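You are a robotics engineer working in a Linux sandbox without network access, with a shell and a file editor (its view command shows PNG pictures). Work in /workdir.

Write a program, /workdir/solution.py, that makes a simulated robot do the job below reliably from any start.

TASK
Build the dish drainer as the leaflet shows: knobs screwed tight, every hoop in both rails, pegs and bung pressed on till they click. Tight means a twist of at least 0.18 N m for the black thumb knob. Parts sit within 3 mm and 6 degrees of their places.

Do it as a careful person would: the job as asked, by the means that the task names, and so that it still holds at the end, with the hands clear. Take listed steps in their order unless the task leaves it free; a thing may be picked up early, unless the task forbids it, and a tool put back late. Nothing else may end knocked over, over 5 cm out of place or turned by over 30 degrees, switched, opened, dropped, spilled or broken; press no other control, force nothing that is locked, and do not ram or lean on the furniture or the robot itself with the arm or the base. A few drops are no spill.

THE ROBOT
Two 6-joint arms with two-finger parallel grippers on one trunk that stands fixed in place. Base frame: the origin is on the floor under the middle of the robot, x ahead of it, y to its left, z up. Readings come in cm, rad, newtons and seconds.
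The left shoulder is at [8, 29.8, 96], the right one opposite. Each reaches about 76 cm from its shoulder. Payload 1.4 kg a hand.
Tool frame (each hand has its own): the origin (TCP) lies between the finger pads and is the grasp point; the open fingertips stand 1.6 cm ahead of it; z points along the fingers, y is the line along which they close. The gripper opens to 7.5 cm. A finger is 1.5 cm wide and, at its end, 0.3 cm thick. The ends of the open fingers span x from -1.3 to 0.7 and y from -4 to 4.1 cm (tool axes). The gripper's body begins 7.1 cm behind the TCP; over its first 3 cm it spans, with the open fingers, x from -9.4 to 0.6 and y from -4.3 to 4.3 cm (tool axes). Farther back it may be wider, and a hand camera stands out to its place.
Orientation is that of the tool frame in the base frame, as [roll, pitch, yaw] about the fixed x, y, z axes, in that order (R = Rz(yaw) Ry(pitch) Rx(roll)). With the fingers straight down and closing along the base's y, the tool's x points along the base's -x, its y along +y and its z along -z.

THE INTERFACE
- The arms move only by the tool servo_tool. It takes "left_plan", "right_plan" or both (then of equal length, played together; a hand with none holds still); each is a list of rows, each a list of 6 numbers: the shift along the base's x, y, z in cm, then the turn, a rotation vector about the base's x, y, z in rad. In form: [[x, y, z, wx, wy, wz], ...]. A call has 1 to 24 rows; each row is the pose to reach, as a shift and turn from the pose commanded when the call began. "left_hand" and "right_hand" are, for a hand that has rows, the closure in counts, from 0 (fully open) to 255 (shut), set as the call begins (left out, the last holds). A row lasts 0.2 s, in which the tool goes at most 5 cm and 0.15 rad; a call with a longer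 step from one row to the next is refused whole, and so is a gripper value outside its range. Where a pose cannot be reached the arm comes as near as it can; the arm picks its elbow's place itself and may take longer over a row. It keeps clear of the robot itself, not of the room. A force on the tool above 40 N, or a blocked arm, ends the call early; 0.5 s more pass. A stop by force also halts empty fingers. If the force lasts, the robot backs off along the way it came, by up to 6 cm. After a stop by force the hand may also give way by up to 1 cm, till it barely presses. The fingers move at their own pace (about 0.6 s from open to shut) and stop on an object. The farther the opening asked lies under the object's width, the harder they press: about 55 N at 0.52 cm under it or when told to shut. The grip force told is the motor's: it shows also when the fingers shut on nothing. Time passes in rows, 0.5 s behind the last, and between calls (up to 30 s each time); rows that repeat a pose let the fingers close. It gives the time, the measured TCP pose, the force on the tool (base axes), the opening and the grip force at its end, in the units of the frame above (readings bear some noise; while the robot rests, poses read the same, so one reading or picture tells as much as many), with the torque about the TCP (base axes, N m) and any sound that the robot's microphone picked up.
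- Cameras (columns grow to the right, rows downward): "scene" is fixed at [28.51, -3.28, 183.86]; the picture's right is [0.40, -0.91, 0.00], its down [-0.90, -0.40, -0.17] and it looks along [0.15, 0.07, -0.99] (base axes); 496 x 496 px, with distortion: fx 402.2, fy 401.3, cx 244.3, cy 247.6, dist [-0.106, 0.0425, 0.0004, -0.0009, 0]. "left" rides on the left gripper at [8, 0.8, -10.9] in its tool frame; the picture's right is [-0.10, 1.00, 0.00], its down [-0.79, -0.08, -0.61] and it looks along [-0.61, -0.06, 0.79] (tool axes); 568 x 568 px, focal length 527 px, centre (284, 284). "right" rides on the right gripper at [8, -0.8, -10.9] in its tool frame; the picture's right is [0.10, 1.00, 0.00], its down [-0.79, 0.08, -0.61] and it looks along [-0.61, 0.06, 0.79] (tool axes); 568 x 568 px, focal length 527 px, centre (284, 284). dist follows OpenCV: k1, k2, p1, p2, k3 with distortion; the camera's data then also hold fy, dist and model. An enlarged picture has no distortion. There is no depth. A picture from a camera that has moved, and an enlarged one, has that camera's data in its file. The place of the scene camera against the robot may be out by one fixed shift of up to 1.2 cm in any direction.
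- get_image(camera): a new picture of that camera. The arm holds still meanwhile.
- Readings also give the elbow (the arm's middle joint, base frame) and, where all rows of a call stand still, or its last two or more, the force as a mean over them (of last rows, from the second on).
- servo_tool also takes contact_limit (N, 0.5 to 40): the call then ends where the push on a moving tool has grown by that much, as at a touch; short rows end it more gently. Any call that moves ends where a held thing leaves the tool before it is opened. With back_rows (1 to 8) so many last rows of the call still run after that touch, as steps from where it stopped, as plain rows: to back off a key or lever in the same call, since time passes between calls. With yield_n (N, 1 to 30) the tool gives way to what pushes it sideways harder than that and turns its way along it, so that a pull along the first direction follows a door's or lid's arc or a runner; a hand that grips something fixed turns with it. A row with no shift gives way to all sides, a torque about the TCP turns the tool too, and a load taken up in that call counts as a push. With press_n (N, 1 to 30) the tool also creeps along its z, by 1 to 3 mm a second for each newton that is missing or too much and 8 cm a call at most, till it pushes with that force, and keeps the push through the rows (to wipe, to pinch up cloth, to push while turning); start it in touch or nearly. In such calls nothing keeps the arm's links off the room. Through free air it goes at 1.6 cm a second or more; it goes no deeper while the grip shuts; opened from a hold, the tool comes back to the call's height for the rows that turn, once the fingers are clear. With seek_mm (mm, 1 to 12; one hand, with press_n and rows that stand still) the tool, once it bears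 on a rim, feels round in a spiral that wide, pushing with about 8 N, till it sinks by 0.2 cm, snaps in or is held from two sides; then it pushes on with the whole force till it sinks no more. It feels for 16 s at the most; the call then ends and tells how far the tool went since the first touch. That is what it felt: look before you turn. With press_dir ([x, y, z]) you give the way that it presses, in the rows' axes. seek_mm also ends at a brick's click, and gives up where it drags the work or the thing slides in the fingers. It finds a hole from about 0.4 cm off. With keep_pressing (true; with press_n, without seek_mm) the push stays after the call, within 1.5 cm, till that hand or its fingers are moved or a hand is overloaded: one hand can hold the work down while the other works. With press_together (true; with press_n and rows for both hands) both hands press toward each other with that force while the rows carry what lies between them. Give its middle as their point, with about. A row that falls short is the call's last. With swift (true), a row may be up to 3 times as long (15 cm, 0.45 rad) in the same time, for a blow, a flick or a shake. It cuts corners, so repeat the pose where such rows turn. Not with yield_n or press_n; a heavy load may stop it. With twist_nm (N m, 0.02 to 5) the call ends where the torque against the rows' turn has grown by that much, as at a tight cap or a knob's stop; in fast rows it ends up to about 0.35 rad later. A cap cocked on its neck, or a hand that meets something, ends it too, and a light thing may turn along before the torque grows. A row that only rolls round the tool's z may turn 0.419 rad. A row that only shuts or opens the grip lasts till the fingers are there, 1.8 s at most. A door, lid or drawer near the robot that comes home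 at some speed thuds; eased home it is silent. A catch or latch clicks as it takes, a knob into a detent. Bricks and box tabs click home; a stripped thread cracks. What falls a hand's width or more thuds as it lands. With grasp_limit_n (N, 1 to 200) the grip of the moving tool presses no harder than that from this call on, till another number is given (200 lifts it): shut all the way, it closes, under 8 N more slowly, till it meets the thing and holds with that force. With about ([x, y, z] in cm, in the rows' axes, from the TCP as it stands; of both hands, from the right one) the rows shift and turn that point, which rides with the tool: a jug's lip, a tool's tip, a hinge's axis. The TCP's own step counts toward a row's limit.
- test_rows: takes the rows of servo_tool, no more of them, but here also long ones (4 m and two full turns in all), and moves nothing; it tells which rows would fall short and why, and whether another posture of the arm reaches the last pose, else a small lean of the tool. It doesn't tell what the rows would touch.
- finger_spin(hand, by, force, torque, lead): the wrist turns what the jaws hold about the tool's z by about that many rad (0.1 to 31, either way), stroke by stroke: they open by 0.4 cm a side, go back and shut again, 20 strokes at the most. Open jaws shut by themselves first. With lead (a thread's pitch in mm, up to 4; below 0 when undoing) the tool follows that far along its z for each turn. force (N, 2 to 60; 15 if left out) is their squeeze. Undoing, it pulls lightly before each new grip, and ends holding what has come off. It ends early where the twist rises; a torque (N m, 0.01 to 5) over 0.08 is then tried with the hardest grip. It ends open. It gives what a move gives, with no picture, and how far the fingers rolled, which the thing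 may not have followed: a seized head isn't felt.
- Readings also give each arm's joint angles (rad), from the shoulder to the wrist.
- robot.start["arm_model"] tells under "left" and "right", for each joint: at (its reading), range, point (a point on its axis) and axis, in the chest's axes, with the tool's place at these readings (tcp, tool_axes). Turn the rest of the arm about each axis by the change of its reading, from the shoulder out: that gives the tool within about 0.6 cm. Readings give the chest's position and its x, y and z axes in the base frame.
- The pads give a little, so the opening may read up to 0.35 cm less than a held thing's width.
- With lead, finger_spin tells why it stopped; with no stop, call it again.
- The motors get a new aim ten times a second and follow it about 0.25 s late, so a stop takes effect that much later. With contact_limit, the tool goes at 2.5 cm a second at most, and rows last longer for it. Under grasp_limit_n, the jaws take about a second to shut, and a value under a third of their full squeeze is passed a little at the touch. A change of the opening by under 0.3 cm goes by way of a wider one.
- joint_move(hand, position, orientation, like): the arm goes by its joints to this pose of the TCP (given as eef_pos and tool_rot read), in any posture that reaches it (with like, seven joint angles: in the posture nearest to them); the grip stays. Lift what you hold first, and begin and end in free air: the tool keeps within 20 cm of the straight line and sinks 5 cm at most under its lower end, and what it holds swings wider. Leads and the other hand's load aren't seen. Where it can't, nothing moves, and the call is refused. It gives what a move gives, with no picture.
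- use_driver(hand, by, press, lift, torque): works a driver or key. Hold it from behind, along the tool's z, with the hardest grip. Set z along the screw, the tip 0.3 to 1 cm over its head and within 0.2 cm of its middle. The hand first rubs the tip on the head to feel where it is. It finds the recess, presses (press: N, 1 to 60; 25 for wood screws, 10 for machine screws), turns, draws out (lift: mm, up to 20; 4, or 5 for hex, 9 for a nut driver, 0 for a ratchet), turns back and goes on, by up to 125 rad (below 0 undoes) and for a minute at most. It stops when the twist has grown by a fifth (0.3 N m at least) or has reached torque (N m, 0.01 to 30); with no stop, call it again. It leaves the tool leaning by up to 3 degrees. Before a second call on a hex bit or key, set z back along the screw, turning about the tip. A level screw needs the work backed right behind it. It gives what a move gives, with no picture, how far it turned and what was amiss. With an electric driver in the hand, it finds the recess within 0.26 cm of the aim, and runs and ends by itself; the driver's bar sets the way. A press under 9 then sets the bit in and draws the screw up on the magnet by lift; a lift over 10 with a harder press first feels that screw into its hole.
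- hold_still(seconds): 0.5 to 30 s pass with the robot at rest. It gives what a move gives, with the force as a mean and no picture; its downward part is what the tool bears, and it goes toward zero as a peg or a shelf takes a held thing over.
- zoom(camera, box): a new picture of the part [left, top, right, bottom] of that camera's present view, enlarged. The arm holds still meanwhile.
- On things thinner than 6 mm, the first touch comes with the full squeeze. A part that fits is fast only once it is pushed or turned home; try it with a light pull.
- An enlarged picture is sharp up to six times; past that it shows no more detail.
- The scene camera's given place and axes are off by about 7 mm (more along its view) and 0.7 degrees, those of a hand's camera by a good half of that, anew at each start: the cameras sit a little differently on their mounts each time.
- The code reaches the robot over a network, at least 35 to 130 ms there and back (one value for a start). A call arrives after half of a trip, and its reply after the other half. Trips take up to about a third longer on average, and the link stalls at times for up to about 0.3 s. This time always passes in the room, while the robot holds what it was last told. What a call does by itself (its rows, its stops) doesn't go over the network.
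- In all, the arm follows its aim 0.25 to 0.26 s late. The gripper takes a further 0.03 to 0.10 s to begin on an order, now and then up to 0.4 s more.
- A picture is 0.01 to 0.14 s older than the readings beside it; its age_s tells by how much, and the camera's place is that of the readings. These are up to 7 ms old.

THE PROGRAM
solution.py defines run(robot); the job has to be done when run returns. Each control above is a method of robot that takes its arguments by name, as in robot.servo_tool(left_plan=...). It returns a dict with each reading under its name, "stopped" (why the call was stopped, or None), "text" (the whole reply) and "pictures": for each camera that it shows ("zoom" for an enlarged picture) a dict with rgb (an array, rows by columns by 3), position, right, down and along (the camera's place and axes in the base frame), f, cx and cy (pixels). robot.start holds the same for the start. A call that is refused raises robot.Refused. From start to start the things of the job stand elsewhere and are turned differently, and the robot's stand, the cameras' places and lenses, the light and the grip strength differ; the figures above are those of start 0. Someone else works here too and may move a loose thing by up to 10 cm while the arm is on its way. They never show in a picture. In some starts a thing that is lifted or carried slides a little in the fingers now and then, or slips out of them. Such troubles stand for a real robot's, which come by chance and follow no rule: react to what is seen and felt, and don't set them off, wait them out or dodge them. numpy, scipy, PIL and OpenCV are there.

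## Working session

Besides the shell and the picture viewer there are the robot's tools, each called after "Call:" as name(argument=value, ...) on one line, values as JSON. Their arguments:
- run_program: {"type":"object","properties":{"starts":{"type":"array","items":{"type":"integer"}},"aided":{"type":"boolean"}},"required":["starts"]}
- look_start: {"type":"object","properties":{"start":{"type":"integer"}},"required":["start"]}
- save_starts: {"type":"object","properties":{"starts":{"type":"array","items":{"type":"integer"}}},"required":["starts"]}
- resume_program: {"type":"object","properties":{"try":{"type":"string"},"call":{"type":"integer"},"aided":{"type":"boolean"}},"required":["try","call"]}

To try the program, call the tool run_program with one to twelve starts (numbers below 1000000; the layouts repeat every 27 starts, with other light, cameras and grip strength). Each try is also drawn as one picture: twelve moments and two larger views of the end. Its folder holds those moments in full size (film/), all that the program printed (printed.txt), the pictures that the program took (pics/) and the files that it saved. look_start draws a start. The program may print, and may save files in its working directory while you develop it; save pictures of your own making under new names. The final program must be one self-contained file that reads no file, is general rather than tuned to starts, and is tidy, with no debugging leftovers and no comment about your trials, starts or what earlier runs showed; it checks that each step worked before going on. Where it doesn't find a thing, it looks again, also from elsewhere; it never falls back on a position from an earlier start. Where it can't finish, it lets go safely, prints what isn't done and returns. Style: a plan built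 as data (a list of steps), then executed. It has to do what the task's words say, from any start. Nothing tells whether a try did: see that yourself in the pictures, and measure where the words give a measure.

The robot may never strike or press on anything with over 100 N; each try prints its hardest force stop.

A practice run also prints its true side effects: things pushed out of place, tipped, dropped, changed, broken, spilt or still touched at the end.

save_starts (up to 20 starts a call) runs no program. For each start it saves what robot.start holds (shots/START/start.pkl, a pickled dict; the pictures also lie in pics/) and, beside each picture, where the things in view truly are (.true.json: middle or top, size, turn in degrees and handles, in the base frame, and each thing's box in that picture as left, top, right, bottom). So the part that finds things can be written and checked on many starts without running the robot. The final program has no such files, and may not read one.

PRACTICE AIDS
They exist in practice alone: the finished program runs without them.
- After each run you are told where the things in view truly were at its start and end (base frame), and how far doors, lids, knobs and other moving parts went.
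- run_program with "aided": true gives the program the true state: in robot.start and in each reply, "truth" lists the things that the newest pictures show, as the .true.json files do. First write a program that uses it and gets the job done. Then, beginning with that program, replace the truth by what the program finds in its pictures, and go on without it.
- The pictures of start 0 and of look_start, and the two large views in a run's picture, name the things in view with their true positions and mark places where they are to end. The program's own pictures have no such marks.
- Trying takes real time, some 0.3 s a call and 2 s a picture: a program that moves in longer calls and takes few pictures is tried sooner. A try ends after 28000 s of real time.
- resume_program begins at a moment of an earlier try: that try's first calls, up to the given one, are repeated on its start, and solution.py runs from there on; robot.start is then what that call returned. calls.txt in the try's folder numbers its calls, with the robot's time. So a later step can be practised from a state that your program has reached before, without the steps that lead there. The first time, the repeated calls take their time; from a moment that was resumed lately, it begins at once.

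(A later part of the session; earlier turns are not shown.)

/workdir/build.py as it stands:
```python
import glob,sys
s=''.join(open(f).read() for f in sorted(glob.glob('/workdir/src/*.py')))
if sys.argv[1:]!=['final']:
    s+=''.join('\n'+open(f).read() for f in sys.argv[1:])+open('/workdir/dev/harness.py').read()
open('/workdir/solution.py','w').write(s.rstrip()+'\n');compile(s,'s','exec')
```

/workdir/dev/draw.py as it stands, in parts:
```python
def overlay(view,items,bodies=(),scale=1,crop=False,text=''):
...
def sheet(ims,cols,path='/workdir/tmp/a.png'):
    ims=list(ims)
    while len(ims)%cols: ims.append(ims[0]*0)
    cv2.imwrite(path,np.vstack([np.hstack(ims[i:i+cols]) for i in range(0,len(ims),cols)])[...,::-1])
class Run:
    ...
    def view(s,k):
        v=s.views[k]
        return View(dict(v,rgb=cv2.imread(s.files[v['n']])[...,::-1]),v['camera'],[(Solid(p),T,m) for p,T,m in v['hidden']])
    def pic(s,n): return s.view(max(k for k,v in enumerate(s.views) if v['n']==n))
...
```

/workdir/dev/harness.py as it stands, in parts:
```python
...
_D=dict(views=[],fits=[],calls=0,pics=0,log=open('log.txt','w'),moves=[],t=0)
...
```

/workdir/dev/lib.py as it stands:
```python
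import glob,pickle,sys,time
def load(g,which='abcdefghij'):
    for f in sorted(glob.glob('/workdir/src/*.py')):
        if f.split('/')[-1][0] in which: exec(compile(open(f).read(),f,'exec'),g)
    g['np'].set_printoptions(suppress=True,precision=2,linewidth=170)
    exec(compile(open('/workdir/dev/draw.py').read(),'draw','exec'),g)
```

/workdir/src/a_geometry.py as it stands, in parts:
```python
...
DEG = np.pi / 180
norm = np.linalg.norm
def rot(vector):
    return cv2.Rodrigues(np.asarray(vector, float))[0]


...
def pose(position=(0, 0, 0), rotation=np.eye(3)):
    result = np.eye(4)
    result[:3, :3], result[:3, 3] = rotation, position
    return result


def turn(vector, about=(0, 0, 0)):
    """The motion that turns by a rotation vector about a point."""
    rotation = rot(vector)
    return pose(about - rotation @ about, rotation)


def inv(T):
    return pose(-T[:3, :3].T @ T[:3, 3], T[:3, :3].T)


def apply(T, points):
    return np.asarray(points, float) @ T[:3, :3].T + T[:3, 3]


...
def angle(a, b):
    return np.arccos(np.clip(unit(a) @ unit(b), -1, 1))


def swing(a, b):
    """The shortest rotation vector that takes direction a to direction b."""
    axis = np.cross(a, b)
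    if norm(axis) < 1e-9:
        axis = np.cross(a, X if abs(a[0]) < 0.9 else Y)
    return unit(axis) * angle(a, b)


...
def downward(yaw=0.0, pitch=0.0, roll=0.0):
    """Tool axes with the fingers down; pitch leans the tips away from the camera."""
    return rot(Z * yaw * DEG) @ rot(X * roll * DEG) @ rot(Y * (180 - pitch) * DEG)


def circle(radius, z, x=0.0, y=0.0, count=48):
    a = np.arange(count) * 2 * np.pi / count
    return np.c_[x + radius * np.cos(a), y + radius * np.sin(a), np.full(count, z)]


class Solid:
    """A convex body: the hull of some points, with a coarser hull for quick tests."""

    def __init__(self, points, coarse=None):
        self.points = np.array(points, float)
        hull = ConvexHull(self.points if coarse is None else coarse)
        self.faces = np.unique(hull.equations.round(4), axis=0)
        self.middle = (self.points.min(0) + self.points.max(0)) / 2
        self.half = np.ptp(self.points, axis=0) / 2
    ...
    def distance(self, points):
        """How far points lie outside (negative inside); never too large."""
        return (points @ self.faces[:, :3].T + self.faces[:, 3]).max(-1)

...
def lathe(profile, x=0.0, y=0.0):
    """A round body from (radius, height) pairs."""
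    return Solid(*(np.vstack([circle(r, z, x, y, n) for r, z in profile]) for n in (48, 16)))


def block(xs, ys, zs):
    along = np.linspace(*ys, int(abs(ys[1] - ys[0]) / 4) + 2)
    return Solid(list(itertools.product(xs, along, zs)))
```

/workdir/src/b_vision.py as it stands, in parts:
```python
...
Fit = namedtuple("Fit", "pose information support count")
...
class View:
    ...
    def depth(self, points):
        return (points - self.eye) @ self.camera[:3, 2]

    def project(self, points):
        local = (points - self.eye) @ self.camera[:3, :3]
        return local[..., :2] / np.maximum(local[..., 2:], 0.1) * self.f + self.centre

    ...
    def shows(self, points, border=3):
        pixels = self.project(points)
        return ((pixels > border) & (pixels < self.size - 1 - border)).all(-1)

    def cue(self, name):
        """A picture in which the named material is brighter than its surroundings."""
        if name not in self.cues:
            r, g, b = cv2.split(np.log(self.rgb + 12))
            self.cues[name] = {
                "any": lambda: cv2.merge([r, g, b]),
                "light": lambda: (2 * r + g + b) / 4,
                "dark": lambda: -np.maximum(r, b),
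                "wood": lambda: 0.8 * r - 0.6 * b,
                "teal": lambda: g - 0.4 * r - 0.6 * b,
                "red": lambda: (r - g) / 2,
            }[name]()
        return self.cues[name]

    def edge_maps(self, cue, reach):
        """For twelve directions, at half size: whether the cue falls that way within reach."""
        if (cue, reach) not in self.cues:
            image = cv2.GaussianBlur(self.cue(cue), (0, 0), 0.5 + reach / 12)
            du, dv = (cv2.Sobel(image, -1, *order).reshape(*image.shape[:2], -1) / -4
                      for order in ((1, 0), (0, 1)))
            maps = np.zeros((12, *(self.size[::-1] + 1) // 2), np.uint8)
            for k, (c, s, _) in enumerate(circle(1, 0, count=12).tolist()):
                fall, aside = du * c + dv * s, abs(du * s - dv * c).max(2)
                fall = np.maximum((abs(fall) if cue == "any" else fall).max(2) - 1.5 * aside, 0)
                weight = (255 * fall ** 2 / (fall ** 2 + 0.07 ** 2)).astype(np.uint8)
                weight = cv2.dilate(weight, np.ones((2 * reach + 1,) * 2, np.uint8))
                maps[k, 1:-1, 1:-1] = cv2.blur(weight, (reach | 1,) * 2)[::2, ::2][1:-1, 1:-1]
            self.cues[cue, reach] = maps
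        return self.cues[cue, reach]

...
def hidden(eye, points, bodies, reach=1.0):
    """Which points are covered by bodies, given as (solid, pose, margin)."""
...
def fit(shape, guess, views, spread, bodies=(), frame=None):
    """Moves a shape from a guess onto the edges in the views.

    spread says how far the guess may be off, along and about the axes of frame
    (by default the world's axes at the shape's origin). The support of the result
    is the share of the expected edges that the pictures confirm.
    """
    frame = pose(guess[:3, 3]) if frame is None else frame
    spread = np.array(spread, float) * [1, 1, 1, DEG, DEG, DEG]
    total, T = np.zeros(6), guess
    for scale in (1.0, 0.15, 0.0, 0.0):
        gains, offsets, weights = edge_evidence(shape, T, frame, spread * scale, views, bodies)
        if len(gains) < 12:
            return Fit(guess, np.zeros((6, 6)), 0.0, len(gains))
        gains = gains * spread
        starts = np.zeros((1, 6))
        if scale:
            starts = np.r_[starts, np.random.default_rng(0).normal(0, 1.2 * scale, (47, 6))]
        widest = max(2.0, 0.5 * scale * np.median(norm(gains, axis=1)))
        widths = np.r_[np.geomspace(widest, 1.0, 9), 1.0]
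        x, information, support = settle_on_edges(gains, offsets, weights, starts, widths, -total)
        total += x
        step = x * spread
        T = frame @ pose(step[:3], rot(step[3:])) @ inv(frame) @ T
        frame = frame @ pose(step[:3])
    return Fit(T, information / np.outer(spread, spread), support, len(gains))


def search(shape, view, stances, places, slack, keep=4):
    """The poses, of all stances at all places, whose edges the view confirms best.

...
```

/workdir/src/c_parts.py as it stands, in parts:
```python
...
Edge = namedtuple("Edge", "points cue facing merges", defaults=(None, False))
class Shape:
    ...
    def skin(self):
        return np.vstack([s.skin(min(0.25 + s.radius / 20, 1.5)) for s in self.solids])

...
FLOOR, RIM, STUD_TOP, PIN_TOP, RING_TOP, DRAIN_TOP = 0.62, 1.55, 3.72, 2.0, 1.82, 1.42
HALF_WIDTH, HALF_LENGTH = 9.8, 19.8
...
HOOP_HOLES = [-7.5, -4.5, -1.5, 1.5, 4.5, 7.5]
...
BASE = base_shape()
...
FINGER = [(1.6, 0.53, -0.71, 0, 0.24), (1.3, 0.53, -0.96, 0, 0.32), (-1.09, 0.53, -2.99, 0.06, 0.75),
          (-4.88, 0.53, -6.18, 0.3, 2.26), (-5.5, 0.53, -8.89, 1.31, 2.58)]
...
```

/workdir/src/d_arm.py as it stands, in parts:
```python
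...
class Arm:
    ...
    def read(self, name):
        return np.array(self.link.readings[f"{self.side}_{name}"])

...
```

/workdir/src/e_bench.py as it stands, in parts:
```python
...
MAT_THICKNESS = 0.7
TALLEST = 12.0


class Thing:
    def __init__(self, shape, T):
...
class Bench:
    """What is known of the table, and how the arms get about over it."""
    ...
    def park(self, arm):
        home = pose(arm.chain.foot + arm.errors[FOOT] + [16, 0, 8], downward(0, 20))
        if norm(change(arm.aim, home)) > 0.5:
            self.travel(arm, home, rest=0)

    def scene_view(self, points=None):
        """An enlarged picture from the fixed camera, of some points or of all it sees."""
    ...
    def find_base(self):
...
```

```bash
cd /workdir && cat >> src/c_parts.py <<'E'
class Assembly:
    """Shapes that are fixed to each other, given as (shape, pose)."""

    def __init__(self, members):
        self.members = members

    def visible_edges(self, T, view, bodies):
        found = []
        for shape, at in self.members:
            others = [body for other, there in self.members if there is not at
                      for body in other.bodies(T @ there, -0.03)]
            found.append(shape.visible_edges(T @ at, view, others + list(bodies)))
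        return [np.concatenate(column) for column in zip(*found)]


ROUND = 24
FINGERTIP = FINGER[0][0]
Grip = namedtuple("Grip", "tool point width cost")


def pinches(point, width, depth, cost=0.0, yaw=0, roll=0):
    """Grips on a point of a part, all round the closing line; the tips pass it by depth."""
    return [Grip(pose(point, downward(yaw, pitch, roll)) @ pose(Z * (depth - FINGERTIP)),
                 np.array(point, float), width, cost + abs(pitch) / 30)
            for pitch in np.arange(-180, 180, 7.5)]


class Part(Shape):
    """A loose thing. It stands along z as it is mounted, and looks the same in so many turns.

    rests are the rotation vectors, in degrees, by which it can lie on a table.
    """

    def __init__(self, name, colour, turns, rests, grips, solids, edges=(), cue=None):
        super().__init__(solids, edges, cue)
        self.name, self.colour, self.turns, self.grips = name, colour, turns, grips
        self.points = np.vstack([solid.points for solid in solids])
        self.middle = (self.points.min(0) + self.points.max(0)) / 2
        self.rests = [self.standing(rot(np.multiply(rest, DEG))) for rest in rests]

    def standing(self, rotation):
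        """The pose with this rotation that lies on z = 0, its middle over the origin."""
        return pose([*-(rotation @ self.middle)[:2], -(self.points @ rotation[2]).min()], rotation)

    def alike(self, T):
        return [T @ turn(Z * 2 * np.pi * k / self.turns) for k in range(self.turns)]

    def stances(self, step):
        """Each way of lying, turned in steps that move its ends by about step."""
        found = []
        for rest in self.rests:
            turns = self.turns if abs(rest[2, 2]) > 0.99 else 1
            extent = norm(apply(rest, self.points)[:, :2], axis=1).max()
            count = 1 if turns == ROUND else int(2 * np.pi * extent / step / turns) + 1
            found += [turn(Z * 2 * np.pi * k / count / turns) @ rest for k in range(count)]
        return found


def wire(a, b, radius):
    along = pose(a, rot(swing(Z, b - a)))
    return Solid(*(apply(along, np.r_[circle(radius, 0, count=n), circle(radius, norm(b - a), count=n)])
                   for n in (24, 8)))


def hoop_solids():
    side = np.array([(5, 0, 0)] + [(3 + 2 * np.cos(a), 0, 8 + 2 * np.sin(a)) for a in np.linspace(0, np.pi / 2, 4)])
    line = np.r_[side, side[::-1] * [-1, 1, 1]]
    return [wire(a, b, 0.25) for a, b in zip(line, line[1:])]


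def fin(turned):
    return Solid(apply(turn(Z * turned), [(x, y, z) for half, z in ((2.18, 0), (2.5, 0.32), (2.5, 7.2))
                                          for x in (half, -half) for y in (0.11, -0.11)]))


RAIL = Part("rail", "wood", 2, [0 * X, 90 * X],
            [grip for x in (0, -3, 3) for grip in pinches((x, 0, 1.1), 2.4, 0.65, abs(x) / 2)],
            [Solid(list(itertools.product(np.linspace(-12.8, 12.8, 9), (-1.2, 1.2), (0, 2))))],
            [Edge(circle(0.3, 2, x), "dark", Z) for x in (-11.5, *HOOP_HOLES, 11.5)], "wood")
KNOB = Part("knob", "black", ROUND, [0 * Y, 87 * Y, 180 * Y], pinches((0, 0, 1.15), 2.7, 0.7),
            [lathe([(1.0, 0.45), (1.35, 0.7), (1.35, 1.6), (1.15, 1.8)]), lathe([(1.0, 0), (1.0, 0.55)])],
            cue="dark")
BUNG = Part("bung", "red", ROUND, [0 * Y, 62 * Y, 90 * Y, 180 * Y], pinches((0, 0, 1.4), 2.6, 0.35),
            [lathe([(1.3, 0.86), (1.3, 1.8), (1.12, 2.0)]), lathe([(0.76, 0), (0.9, 0.14), (0.9, 0.96)])],
            cue="red")
HOOP = Part("hoop", None, 2, [90 * X],
            pinches((0, 0, 10), 0.5, 1.0, roll=22) + pinches((0, 0, 10), 0.5, 1.0, roll=-22),
            hoop_solids(), cue="any")
CUP = Part("cup", None, ROUND, [0 * Y, 90 * Y], pinches((0, 0, 6.6), 5.8, 1.4),
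           [lathe([(2.9, 0), (2.9, 8)])], [Edge(circle(2.9, 8), "grey", Z), Edge(circle(2.68, 8), "dark", Z)], "any")
DIVIDER = Part("divider", "teal", 4, [0 * Y, 63.64 * (X + Y)], pinches((0, 0, 8.7), 1.4, 0.9),
               [fin(0), fin(np.pi / 2), lathe([(0.7, 7), (0.7, 9.6), (0.55, 9.8)])], cue="teal")
PEG = Part("peg", "teal", ROUND, [0 * Y, 95 * Y], pinches((0, 0, 7.5), 1.46, 1.4) + pinches((0, 0, 6), 1.46, 0.4, 2),
           [lathe([(0.73, 1.75), (0.73, 8.85), (0.45, 9.4)]), lathe([(1.48, 0), (1.48, 0.5), (0.73, 1.95)])],
           cue="teal")
STAND = Part("hoop stand", "wood", 2, [0 * X], [],
             [block((x - 1.05, x + 1.05), (-13.8, 13.8), (0.3, 2.6)) for x in (-5, 5)]
             + [block((-6.2, 6.2), (-13.8, 13.8), (0, 0.4))], cue="wood")
STAND_SLOTS = [pose((0, y, 0.4)) for y in (-11.5, -6.9, -2.3, 2.3, 6.9, 11.5)]
SHEET = np.array([(x, y, z) for x, z in ((0, 0.2), (15, 26.3)) for y in np.linspace(-21, 21, 9)])
LEAFLET = Part("leaflet", None, 1, [0 * X], [], [Solid(np.r_[SHEET, SHEET * [1, 1, 0]])], [Edge(SHEET, "grey")])


E
python - <<'E'
s=open('/workdir/src/b_vision.py').read()
s=s.replace('''                "red": lambda: (r - g) / 2,
            }[name]()
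        return self.cues[name]
''','''                "red": lambda: (r - g) / 2,
                "grey": lambda: -abs(r - b) / 2,
            }[name]()
        return self.cues[name]

    def has_colour(self, name, points):
        """Whether the picture has the colour of the named material at each point."""
        u, v = np.clip(self.project(points).round().astype(int), 0, self.size - 1).T
        r, g, b = np.log(self.rgb[v, u] + 12).T
        usual = np.log(np.median(self.rgb[:self.size[1] * 2 // 3:8, ::8].max(2)) + 12)
        return self.shows(points, 0) & {
            "blue": (b - g > 0.14) & (b - r > 0.4),
            "wood": (r - b > 0.35) & (r - g < 0.55),
            "teal": (g - r > 0.35) & (b - g < 0.14),
            "red": r - g > 0.65,
            "black": (np.maximum(r, b) < usual - 0.3) & (abs(r - b) < 0.4),
            None: True,
        }[name]
''')
s=s.replace("    return Fit(T, information / np.outer(spread, spread), support, len(gains))\n\n\n\n","    return Fit(T, information / np.outer(spread, spread), support, len(gains))\n\n\n")
open('/workdir/src/b_vision.py','w').write(s)
s=open('/workdir/src/e_bench.py').read().rstrip()+'''

    def find_mat(self):
        """Takes the table, and the walls round it, from where the mat lies."""
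        middle = self.base.pose[:3, 3]
        cells = grid(middle, 35, 65, 0.5)
        blue = self.whole_scene.has_colour("blue", cells).reshape(141, -1)
        blue = cv2.morphologyEx(blue.astype(np.uint8), cv2.MORPH_OPEN, np.ones((3, 3)))
        _, patches, sizes, _ = cv2.connectedComponentsWithStats(blue)
        blue = cells[((blue > 0) & (sizes[patches, cv2.CC_STAT_AREA] > 150)).ravel()]
        centre, size, turned = cv2.minAreaRect(blue[:, :2].astype(np.float32))
        corners = cv2.boxPoints((centre, tuple(np.add(size, 0.5)), turned))
        self.table = middle[2] - MAT_THICKNESS
        self.mat = Solid([(*corner, z) for corner in corners for z in (self.table - 40, middle[2])])
        (near, right), (far, left) = corners.min(0), corners.max(0)
        self.floors = [self.mat, block((near - 6, far + 40), (right - 25, left + 25), (0, self.table))]
        self.furniture["wall"] = block((-50, 150), (right - 99, right - 22), (0, 200))
        self.area = np.array([(near - 4, right - 19), (far + 18, left + 19)])

    def inside_mat(self, points):
        return -self.mat.distance(np.c_[points[:, :2], np.full(len(points), self.table - 20)])

    def on_ground(self, points):
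        """The points brought down onto the table, the mat or the base."""
        z = self.table + MAT_THICKNESS * (self.inside_mat(points) > 0)
        in_base = (abs(apply(inv(self.base.pose), points)[:, :2]) < (HALF_WIDTH, HALF_LENGTH)).all(1)
        return np.c_[points[:, :2], np.where(in_base, self.base.pose[2, 3] + FLOOR, z)]

    def bodies(self, *but):
        return [body for thing in self.things if thing not in but
                for body in thing.shape.bodies(thing.pose, -0.3 if thing is self.base else 0.15)]

    def likeness(self, part, found, view, bodies):
        """How well a fit matches the picture in outline and colour, from 0 to 1."""
        inner = np.vstack([0.75 * s.points[::len(s.points) // 24 + 1] + 0.25 * s.middle for s in part.solids])
        inner = apply(found.pose, inner)
        seen = view.shows(inner) & ~hidden(view.eye, inner, view.hidden_by + bodies)
        if not seen.any():
            return 0.0
        coloured = view.has_colour(part.colour, inner[seen]).mean()
        return found.support * min(coloured / 0.85, 1) * min(seen.mean() / 0.45, 1)

    def spot(self, part, view, places, bodies, keep=4):
        """Where a view shows such a part at rest on one of the places: (likeness, pose), best first."""
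        places = self.on_ground(places)
        places = places[((places[:, :2] > self.area[0]) & (places[:, :2] < self.area[1])).all(1)]
        middles = [places + apply(rest, part.middle) for rest in part.rests]
        places = places[np.any([view.has_colour(part.colour, middle) for middle in middles], axis=0)]
        places = places[~hidden(view.eye, places + part.middle[2] * Z, view.hidden_by + bodies)]
        if not len(places):
            return []
        slack = 0.3 + part.radius / 80
        found = []
        for guess in search(part, view, part.stances(2 * slack), places, slack, keep):
            lean = min(30 / part.radius, 8)
            result = fit(part, guess, [view], (slack, slack, 0.3, lean, lean, lean), bodies,
                         pose(apply(guess, part.middle)))
            found.append((self.likeness(part, result, view, bodies), result.pose))
        return sorted(found, key=lambda entry: -entry[0])


'''
open('/workdir/src/e_bench.py','w').write(s)
s=open('/workdir/src/a_geometry.py').read().replace('''class Solid:''','''def grid(middle, half_x, half_y, step):
    xs, ys = (np.arange(-half, half + step / 2, step) for half in (half_x, half_y))
    return middle + np.stack(np.meshgrid(xs, ys, 0, indexing="ij"), -1).reshape(-1, 3)


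class Solid:''');open('/workdir/src/a_geometry.py','w').write(s)
E
cat > exp/x2.py <<'E'
def run(robot):
    b=Bench(robot)
    b.furniture["unseen"] = block((18, 150), (-150, 150), (0, 88))
    for a in b.arms: b.park(a)
    b.find_base()
    for y in (-42,-14,14,42):
        for x in (-15,12):
            b.scene_view(apply(b.base.pose,circle(24,3,x,y)))
    _D['base']=b.base.pose
E
python build.py exp/x2.py
```

```text
(no output)
```

Call:
run_program(starts=[2,3,7,8,10,11,16])

```text
start 2: the program ran to its end; ended at 9 s after 12 calls; force stops 0; side effects: none; picture: runs/010_start2/film.png
truly, at the start (base frame, cm): drainer base middle [60.9, 3.4, 76.5], turned -90.0 degrees; beech rail middle [37.4, 12.8, 75.7], turned -96.0 degrees; beech rail middle [46.4, 8.4, 75.7], turned -90.0 degrees; wire hoop middle [43.7, 34.4, 80.2], turned -90.0 degrees; wire hoop middle [48.3, 34.4, 80.2], turned -90.0 degrees; wire hoop middle [52.9, 34.4, 80.2], turned -90.0 degrees; wire hoop middle [57.5, 34.4, 80.2], turned -90.0 degrees; wire hoop middle [62.1, 34.4, 80.2], turned -90.0 degrees; wire hoop middle [66.7, 34.4, 80.2], turned -90.0 degrees; cutlery cup middle [74.4, -25.9, 78.5], turned -151.0 degrees; cutlery divider middle [61.3, -28.5, 79.6], turned 41.0 degrees; black thumb knob middle [48.0, -15.6, 75.6], turned -17.0 degrees; black thumb knob middle [43.2, -18.2, 75.6], turned 16.0 degrees; black thumb knob middle [37.6, -11.5, 75.6], turned -84.0 degrees; black thumb knob middle [54.9, -19.8, 75.6], turned -169.0 degrees; glass peg middle [38.5, -31.6, 79.4], turned -57.0 degrees
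truly, at the end (base frame, cm): drainer base middle [60.9, 3.4, 76.5], turned -90.0 degrees; beech rail middle [37.4, 12.8, 75.7], turned -96.0 degrees; beech rail middle [46.4, 8.4, 75.7], turned -90.0 degrees; wire hoop middle [43.7, 34.4, 80.2], turned -90.0 degrees; wire hoop middle [48.3, 34.4, 80.2], turned -90.0 degrees; wire hoop middle [52.9, 34.4, 80.2], turned -90.0 degrees; wire hoop middle [57.5, 34.4, 80.2], turned -90.0 degrees; wire hoop middle [62.1, 34.4, 80.2], turned -90.0 degrees; wire hoop middle [66.7, 34.4, 80.2], turned -90.0 degrees; cutlery cup middle [74.4, -25.9, 78.5], turned -151.0 degrees; cutlery divider middle [61.3, -28.5, 79.6], turned 41.0 degrees; black thumb knob middle [48.0, -15.6, 75.6], turned -17.0 degrees; black thumb knob middle [43.2, -18.2, 75.6], turned 16.0 degrees; black thumb knob middle [37.6, -11.5, 75.6], turned -84.0 degrees; black thumb knob middle [54.9, -19.8, 75.6], turned -169.0 degrees; glass peg middle [38.5, -31.6, 79.4], turned -57.0 degrees
calls 12 pics 10 sim 5.5 real 15 cpu 3

start 3: the program ran to its end; ended at 8 s after 12 calls; force stops 0; side effects: none; picture: runs/010_start3/film.png
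truly, at the start (base frame, cm): drainer base middle [57.0, 11.0, 76.5], turned -90.0 degrees; beech rail middle [31.0, 17.0, 75.0], turned -91.0 degrees; beech rail middle [42.5, 16.0, 75.7], turned -90.0 degrees; wire hoop middle [39.8, 42.0, 80.2], turned -90.0 degrees; wire hoop middle [44.4, 42.0, 80.2], turned -90.0 degrees; wire hoop middle [49.0, 42.0, 80.2], turned -90.0 degrees; wire hoop middle [53.6, 42.0, 80.2], turned -90.0 degrees; wire hoop middle [58.2, 42.0, 80.2], turned -90.0 degrees; wire hoop middle [62.8, 42.0, 80.2], turned -90.0 degrees; cutlery cup middle [42.1, -2.9, 78.7], turned -2.0 degrees; cutlery divider middle [38.4, -15.3, 79.6], turned 21.0 degrees; black thumb knob middle [60.4, -27.0, 75.6], turned -96.0 degrees; black thumb knob middle [38.8, -36.4, 74.9], turned -125.0 degrees; black thumb knob middle [70.0, -16.7, 75.2], turned 129.0 degrees; black thumb knob middle [30.9, -8.4, 75.3], turned -89.0 degrees; glass peg middle [46.5, -36.4, 75.1], turned 0.0 degrees
truly, at the end (base frame, cm): drainer base middle [57.0, 11.0, 76.5], turned -90.0 degrees; beech rail middle [31.0, 17.0, 75.0], turned -91.0 degrees; beech rail middle [42.5, 16.0, 75.7], turned -90.0 degrees; wire hoop middle [39.8, 42.0, 80.2], turned -90.0 degrees; wire hoop middle [44.4, 42.0, 80.2], turned -90.0 degrees; wire hoop middle [49.0, 42.0, 80.2], turned -90.0 degrees; wire hoop middle [53.6, 42.0, 80.2], turned -90.0 degrees; wire hoop middle [58.2, 42.0, 80.2], turned -90.0 degrees; wire hoop middle [62.8, 42.0, 80.2], turned -90.0 degrees; cutlery cup middle [42.1, -2.9, 78.7], turned -2.0 degrees; cutlery divider middle [38.4, -15.3, 79.6], turned 21.0 degrees; black thumb knob middle [60.4, -27.0, 75.6], turned -96.0 degrees; black thumb knob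 middle [38.8, -36.4, 74.9], turned -125.0 degrees; black thumb knob middle [70.0, -16.7, 75.2], turned 129.0 degrees; black thumb knob middle [30.9, -8.4, 75.3], turned -89.0 degrees; glass peg middle [46.5, -36.4, 75.1], turned 0.0 degrees
calls 12 pics 10 sim 5.6 real 13 cpu 3

start 7: the program ran to its end; ended at 8 s after 12 calls; force stops 0; side effects: none; picture: runs/010_start7/film.png
truly, at the start (base frame, cm): drainer base middle [54.4, 5.0, 76.5], turned -89.0 degrees; beech rail middle [31.5, 11.0, 75.7], turned -90.0 degrees; beech rail middle [37.5, 11.0, 75.7], turned -90.0 degrees; wire hoop middle [34.8, 37.0, 80.2], turned -90.0 degrees; wire hoop middle [39.4, 37.0, 80.2], turned -90.0 degrees; wire hoop middle [44.0, 37.0, 80.2], turned -90.0 degrees; wire hoop middle [48.6, 37.0, 80.2], turned -90.0 degrees; wire hoop middle [53.2, 37.0, 80.2], turned -90.0 degrees; wire hoop middle [57.8, 37.0, 80.2], turned -90.0 degrees; cutlery cup middle [65.4, -28.3, 78.5], turned -180.0 degrees; cutlery divider middle [44.4, -32.5, 79.6], turned 126.0 degrees; black thumb knob middle [26.5, 10.9, 74.9], turned -53.0 degrees; black thumb knob middle [31.0, -39.8, 74.9], turned -158.0 degrees; black thumb knob middle [39.0, -21.5, 75.6], turned -16.0 degrees; black thumb knob middle [26.0, -22.8, 74.9], turned -48.0 degrees; glass peg middle [37.3, -40.2, 78.7], turned -64.0 degrees
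truly, at the end (base frame, cm): drainer base middle [54.4, 5.0, 76.5], turned -89.0 degrees; beech rail middle [31.5, 11.0, 75.7], turned -90.0 degrees; beech rail middle [37.5, 11.0, 75.7], turned -90.0 degrees; wire hoop middle [34.8, 37.0, 80.2], turned -90.0 degrees; wire hoop middle [39.4, 37.0, 80.2], turned -90.0 degrees; wire hoop middle [44.0, 37.0, 80.2], turned -90.0 degrees; wire hoop middle [48.6, 37.0, 80.2], turned -90.0 degrees; wire hoop middle [53.2, 37.0, 80.2], turned -90.0 degrees; wire hoop middle [57.8, 37.0, 80.2], turned -90.0 degrees; cutlery cup middle [65.4, -28.3, 78.5], turned -180.0 degrees; cutlery divider middle [44.4, -32.5, 79.6], turned 126.0 degrees; black thumb knob middle [26.5, 10.9, 74.9], turned -53.0 degrees; black thumb knob middle [31.0, -39.8, 74.9], turned -158.0 degrees; black thumb knob middle [39.0, -21.5, 75.6], turned -16.0 degrees; black thumb knob middle [26.0, -22.8, 74.9], turned -48.0 degrees; glass peg middle [37.3, -40.2, 78.7], turned -64.0 degrees
calls 12 pics 10 sim 5.4 real 14 cpu 3

start 8: the program ran to its end; ended at 9 s after 12 calls; force stops 0; side effects: none; picture: runs/010_start8/film.png
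truly, at the start (base frame, cm): drainer base middle [57.1, 3.0, 76.5], turned -89.0 degrees; beech rail middle [36.5, 7.7, 75.7], turned -89.0 degrees; beech rail middle [42.5, 7.8, 75.7], turned -89.0 degrees; wire hoop middle [39.4, 33.8, 80.2], turned -89.0 degrees; wire hoop middle [44.0, 33.8, 80.2], turned -89.0 degrees; wire hoop middle [48.6, 33.9, 80.2], turned -89.0 degrees; wire hoop middle [53.2, 34.0, 80.2], turned -89.0 degrees; wire hoop middle [57.8, 34.0, 80.2], turned -89.0 degrees; wire hoop middle [62.4, 34.1, 80.2], turned -89.0 degrees; cutlery cup middle [37.7, -31.0, 78.7], turned -15.0 degrees; cutlery divider middle [54.8, -22.9, 79.6], turned -73.0 degrees; black thumb knob middle [32.3, -24.2, 75.2], turned 105.0 degrees; black thumb knob middle [43.4, -46.9, 74.9], turned 90.0 degrees; black thumb knob middle [31.3, -9.8, 74.9], turned -12.0 degrees; black thumb knob middle [56.7, -30.5, 75.6], turned 30.0 degrees; glass peg middle [36.0, -14.2, 79.4], turned 13.0 degrees
truly, at the end (base frame, cm): drainer base middle [57.1, 3.0, 76.5], turned -89.0 degrees; beech rail middle [36.5, 7.7, 75.7], turned -89.0 degrees; beech rail middle [42.5, 7.8, 75.7], turned -89.0 degrees; wire hoop middle [39.4, 33.8, 80.2], turned -89.0 degrees; wire hoop middle [44.0, 33.8, 80.2], turned -89.0 degrees; wire hoop middle [48.6, 33.9, 80.2], turned -89.0 degrees; wire hoop middle [53.2, 34.0, 80.2], turned -89.0 degrees; wire hoop middle [57.8, 34.0, 80.2], turned -89.0 degrees; wire hoop middle [62.4, 34.1, 80.2], turned -89.0 degrees; cutlery cup middle [37.7, -31.0, 78.7], turned -15.0 degrees; cutlery divider middle [54.8, -22.9, 79.6], turned -73.0 degrees; black thumb knob middle [32.3, -24.2, 75.2], turned 105.0 degrees; black thumb knob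 middle [43.4, -46.9, 74.9], turned 90.0 degrees; black thumb knob middle [31.3, -9.8, 74.9], turned -12.0 degrees; black thumb knob middle [56.7, -30.5, 75.6], turned 30.0 degrees; glass peg middle [36.0, -14.2, 79.4], turned 13.0 degrees
calls 12 pics 10 sim 5.9 real 14 cpu 3

start 10: the program ran to its end; ended at 9 s after 12 calls; force stops 0; side effects: none; picture: runs/010_start10/film.png
truly, at the start (base frame, cm): drainer base middle [52.0, 11.0, 76.5], turned -90.0 degrees; beech rail middle [31.5, 16.0, 75.7], turned -90.0 degrees; beech rail middle [37.5, 16.0, 75.7], turned -90.0 degrees; wire hoop middle [34.8, 42.0, 80.2], turned -90.0 degrees; wire hoop middle [39.4, 42.0, 80.2], turned -90.0 degrees; wire hoop middle [44.0, 42.0, 80.2], turned -90.0 degrees; wire hoop middle [48.6, 42.0, 80.2], turned -90.0 degrees; wire hoop middle [53.2, 42.0, 80.2], turned -90.0 degrees; wire hoop middle [57.8, 42.0, 80.2], turned -90.0 degrees; cutlery cup middle [33.7, -10.3, 78.7], turned -16.0 degrees; cutlery divider middle [48.0, -14.4, 79.6], turned -13.0 degrees; black thumb knob middle [27.0, 24.5, 75.2], turned -157.0 degrees; black thumb knob middle [48.1, -20.4, 75.6], turned -72.0 degrees; black thumb knob middle [26.1, -13.4, 74.9], turned -98.0 degrees; black thumb knob middle [28.9, -17.7, 75.6], turned -177.0 degrees; glass peg middle [41.8, -16.2, 79.4], turned 94.0 degrees
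truly, at the end (base frame, cm): drainer base middle [52.0, 11.0, 76.5], turned -90.0 degrees; beech rail middle [31.5, 16.0, 75.7], turned -90.0 degrees; beech rail middle [37.5, 16.0, 75.7], turned -90.0 degrees; wire hoop middle [34.8, 42.0, 80.2], turned -90.0 degrees; wire hoop middle [39.4, 42.0, 80.2], turned -90.0 degrees; wire hoop middle [44.0, 42.0, 80.2], turned -90.0 degrees; wire hoop middle [48.6, 42.0, 80.2], turned -90.0 degrees; wire hoop middle [53.2, 42.0, 80.2], turned -90.0 degrees; wire hoop middle [57.8, 42.0, 80.2], turned -90.0 degrees; cutlery cup middle [33.7, -10.3, 78.7], turned -16.0 degrees; cutlery divider middle [48.0, -14.4, 79.6], turned -13.0 degrees; black thumb knob middle [27.0, 24.5, 75.2], turned -157.0 degrees; black thumb knob middle [48.1, -20.4, 75.6], turned -72.0 degrees; black thumb knob middle [26.1, -13.4, 74.9], turned -98.0 degrees; glass peg middle [41.8, -16.2, 79.4], turned 94.0 degrees; glass peg middle [57.8, -23.9, 79.4], turned -69.0 degrees
calls 12 pics 10 sim 6.4 real 13 cpu 3

start 11: the program ran to its end; ended at 9 s after 12 calls; force stops 0; side effects: none; picture: runs/010_start11/film.png
truly, at the start (base frame, cm): drainer base middle [52.0, 6.0, 76.5], turned -90.0 degrees; beech rail middle [31.5, 11.0, 75.7], turned -90.0 degrees; beech rail middle [37.5, 11.0, 75.7], turned -90.0 degrees; wire hoop middle [34.8, 37.0, 80.2], turned -90.0 degrees; wire hoop middle [39.4, 37.0, 80.2], turned -90.0 degrees; wire hoop middle [44.0, 37.0, 80.2], turned -90.0 degrees; wire hoop middle [48.6, 37.0, 80.2], turned -90.0 degrees; wire hoop middle [53.2, 37.0, 80.2], turned -90.0 degrees; wire hoop middle [57.8, 37.0, 80.2], turned -90.0 degrees; cutlery cup middle [50.1, -41.8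, 78.0], turned 39.0 degrees; cutlery divider middle [48.7, -23.1, 79.6], turned -105.0 degrees; black thumb knob middle [41.4, -28.8, 75.6], turned -76.0 degrees; black thumb knob middle [35.4, -30.2, 75.6], turned 100.0 degrees; black thumb knob middle [36.3, -39.8, 74.9], turned -61.0 degrees; black thumb knob middle [26.9, 1.2, 75.2], turned -83.0 degrees; glass peg middle [32.7, -15.5, 79.4], turned -120.0 degrees
truly, at the end (base frame, cm): drainer base middle [52.0, 6.0, 76.5], turned -90.0 degrees; beech rail middle [31.5, 11.0, 75.7], turned -90.0 degrees; beech rail middle [37.5, 11.0, 75.7], turned -90.0 degrees; wire hoop middle [34.8, 37.0, 80.2], turned -90.0 degrees; wire hoop middle [39.4, 37.0, 80.2], turned -90.0 degrees; wire hoop middle [44.0, 37.0, 80.2], turned -90.0 degrees; wire hoop middle [48.6, 37.0, 80.2], turned -90.0 degrees; wire hoop middle [53.2, 37.0, 80.2], turned -90.0 degrees; wire hoop middle [57.8, 37.0, 80.2], turned -90.0 degrees; cutlery cup middle [50.1, -41.8, 78.0], turned 39.0 degrees; cutlery divider middle [48.7, -23.1, 79.6], turned -105.0 degrees; black thumb knob middle [41.4, -28.8, 75.6], turned -76.0 degrees; black thumb knob middle [35.4, -30.2, 75.6], turned 100.0 degrees; black thumb knob middle [36.3, -39.8, 74.9], turned -61.0 degrees; black thumb knob middle [26.9, 1.2, 75.2], turned -83.0 degrees; glass peg middle [32.7, -15.5, 79.4], turned -120.0 degrees
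calls 12 pics 10 sim 5.9 real 14 cpu 3

start 16: the program ran to its end; ended at 9 s after 12 calls; force stops 0; side effects: none; picture: runs/010_start16/film.png
truly, at the start (base frame, cm): drainer base middle [52.1, -1.0, 76.5], turned -90.0 degrees; beech rail middle [31.6, 3.9, 75.7], turned -90.0 degrees; beech rail middle [37.6, 3.9, 75.7], turned -90.0 degrees; wire hoop middle [34.9, 29.9, 80.2], turned -90.0 degrees; wire hoop middle [39.5, 29.9, 80.2], turned -90.0 degrees; wire hoop middle [44.1, 30.0, 80.2], turned -90.0 degrees; wire hoop middle [48.7, 30.0, 80.2], turned -90.0 degrees; wire hoop middle [53.3, 30.0, 80.2], turned -90.0 degrees; wire hoop middle [57.9, 30.0, 80.2], turned -90.0 degrees; cutlery cup middle [49.6, -26.4, 78.7], turned -14.0 degrees; cutlery divider middle [43.7, -47.2, 75.9], turned 28.0 degrees; black thumb knob middle [26.5, -1.4, 74.9], turned 144.0 degrees; black thumb knob middle [26.4, -34.9, 75.3], turned 93.0 degrees; black thumb knob middle [29.5, -23.5, 75.6], turned -162.0 degrees; black thumb knob middle [28.8, -17.2, 75.6], turned -171.0 degrees; glass peg middle [33.9, -35.5, 79.4], turned -90.0 degrees
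truly, at the end (base frame, cm): drainer base middle [52.1, -1.0, 76.5], turned -90.0 degrees; beech rail middle [31.6, 3.9, 75.7], turned -90.0 degrees; beech rail middle [37.6, 3.9, 75.7], turned -90.0 degrees; wire hoop middle [34.9, 29.9, 80.2], turned -90.0 degrees; wire hoop middle [39.5, 29.9, 80.2], turned -90.0 degrees; wire hoop middle [44.1, 30.0, 80.2], turned -90.0 degrees; wire hoop middle [48.7, 30.0, 80.2], turned -90.0 degrees; wire hoop middle [53.3, 30.0, 80.2], turned -90.0 degrees; wire hoop middle [57.9, 30.0, 80.2], turned -90.0 degrees; cutlery cup middle [49.6, -26.4, 78.7], turned -14.0 degrees; cutlery divider middle [43.7, -47.2, 75.9], turned 28.0 degrees; black thumb knob middle [26.5, -1.4, 74.9], turned 144.0 degrees; black thumb knob middle [28.8, -17.2, 75.6], turned -171.0 degrees; glass peg middle [33.9, -35.5, 79.4], turned -90.0 degrees; glass peg middle [63.3, -26.9, 79.4], turned 2.0 degrees; glass peg middle [58.8, -39.1, 79.4], turned 55.0 degrees
calls 12 pics 10 sim 6.0 real 13 cpu 3
```

```bash
cd /workdir && python - <<'E'
s=open('/workdir/src/e_bench.py').read().rstrip()+'''

    def all_of(self, part):
        return [thing for thing in self.things if thing.shape is part]

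    def take_stock(self, views):
        """Adds, surest first, what the views show of the things that are still missing."""
        places = grid(np.r_[self.area.mean(0), self.table], *np.ptp(self.area, axis=0) / 2, 0.5)
        for part, count in STOCK.items():
            if len(self.all_of(part)) >= count:
                continue
            step = 1 if part.radius < 14 else 3
            found = [(*entry, view) for view in views
                     for entry in self.spot(part, view, places[::step], self.bodies(), 2 + 2 * count)]
            for likeness, T, view in sorted(found, key=lambda entry: -entry[0]):
                if likeness < SURE or len(self.all_of(part)) == count:
                    break
                if hidden(view.eye, apply(T, part.skin[::5]), self.bodies(self.base), 9.0).mean() < 0.6:
                    self.things.append(Thing(part, T))
                    self.things[-1].dev = likeness, view


'''
s=s.replace("TALLEST = 12.0\n","TALLEST = 12.0\nSURE = 0.3\nSTOCK = {LEAFLET: 1, STAND: 1, RAIL: 2, DIVIDER: 1, PEG: 3, BUNG: 1, CUP: 1, KNOB: 4}\n")
open('/workdir/src/e_bench.py','w').write(s)
E
cat > dev/t_stock.py <<'E'
from lib import *
load(globals())
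from multiprocessing import Pool
def one(n):
    cv2.setNumThreads(1)
    R=Run(n);b=Bench.__new__(Bench);b.base=Thing(BASE,R.D['base']);b.things=[b.base];b.furniture={};b.whole_scene=R.pic(0);b.find_mat();t=time.time()
    b.take_stock([R.pic(k) for k in range(2,10)])
    print(n,'mat',b.mat.middle[:2]-b.base.pose[:2,3],b.mat.half[:2],len(b.things),round(time.time()-t),'s')
    ims=[overlay(t.dev[1],[(t.shape,t.pose,(255,0,0))],scale=2,crop=104,text=f'{t.shape.name[:4]} {t.dev[0]:.2f} {angle(t.pose[:3,2],Z)/DEG:.0f}') for t in b.things[1:]]
    return ims+[ims[0]*0]*(14-len(ims))
sheet(sum(Pool(2).map(one,['009_start0','009_start6']+[f'010_start{s}' for s in(2,3,7,8,10,11,16)],1),[]),14)
E
sed -i '1s/^/import os;os.environ["OPENBLAS_NUM_THREADS"]="1"\n/' dev/lib.py; cd dev; time python t_stock.py
```

```text
009_start0 mat [-6.27 -0.22] [18.18 41.23] 15 21 s
010_start2 mat [-6.  0.] [18.25 40.75] 14 22 s
010_start7 mat [-7.25 -3.75] [19. 36.] 14 21 s
010_start11 mat [-6.25 -8.  ] [17.5  32.25] 12 20 s
009_start6 mat [-6.75  1.25] [17.5 40. ] 12 25 s
010_start3 mat [-6.25 -0.25] [17.5 40.5] 15 21 s
010_start8 mat [-57.05  -4.87] [0.25 0.25] 3 1 s
010_start10 mat [-10.69  -0.72] [25.89 45.31] 14 26 s
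010_start16 mat [-6.   -0.25] [17.25 40.5 ] 13 20 s
real	1m34.853s
user	2m48.617s
sys	0m3.145s
```

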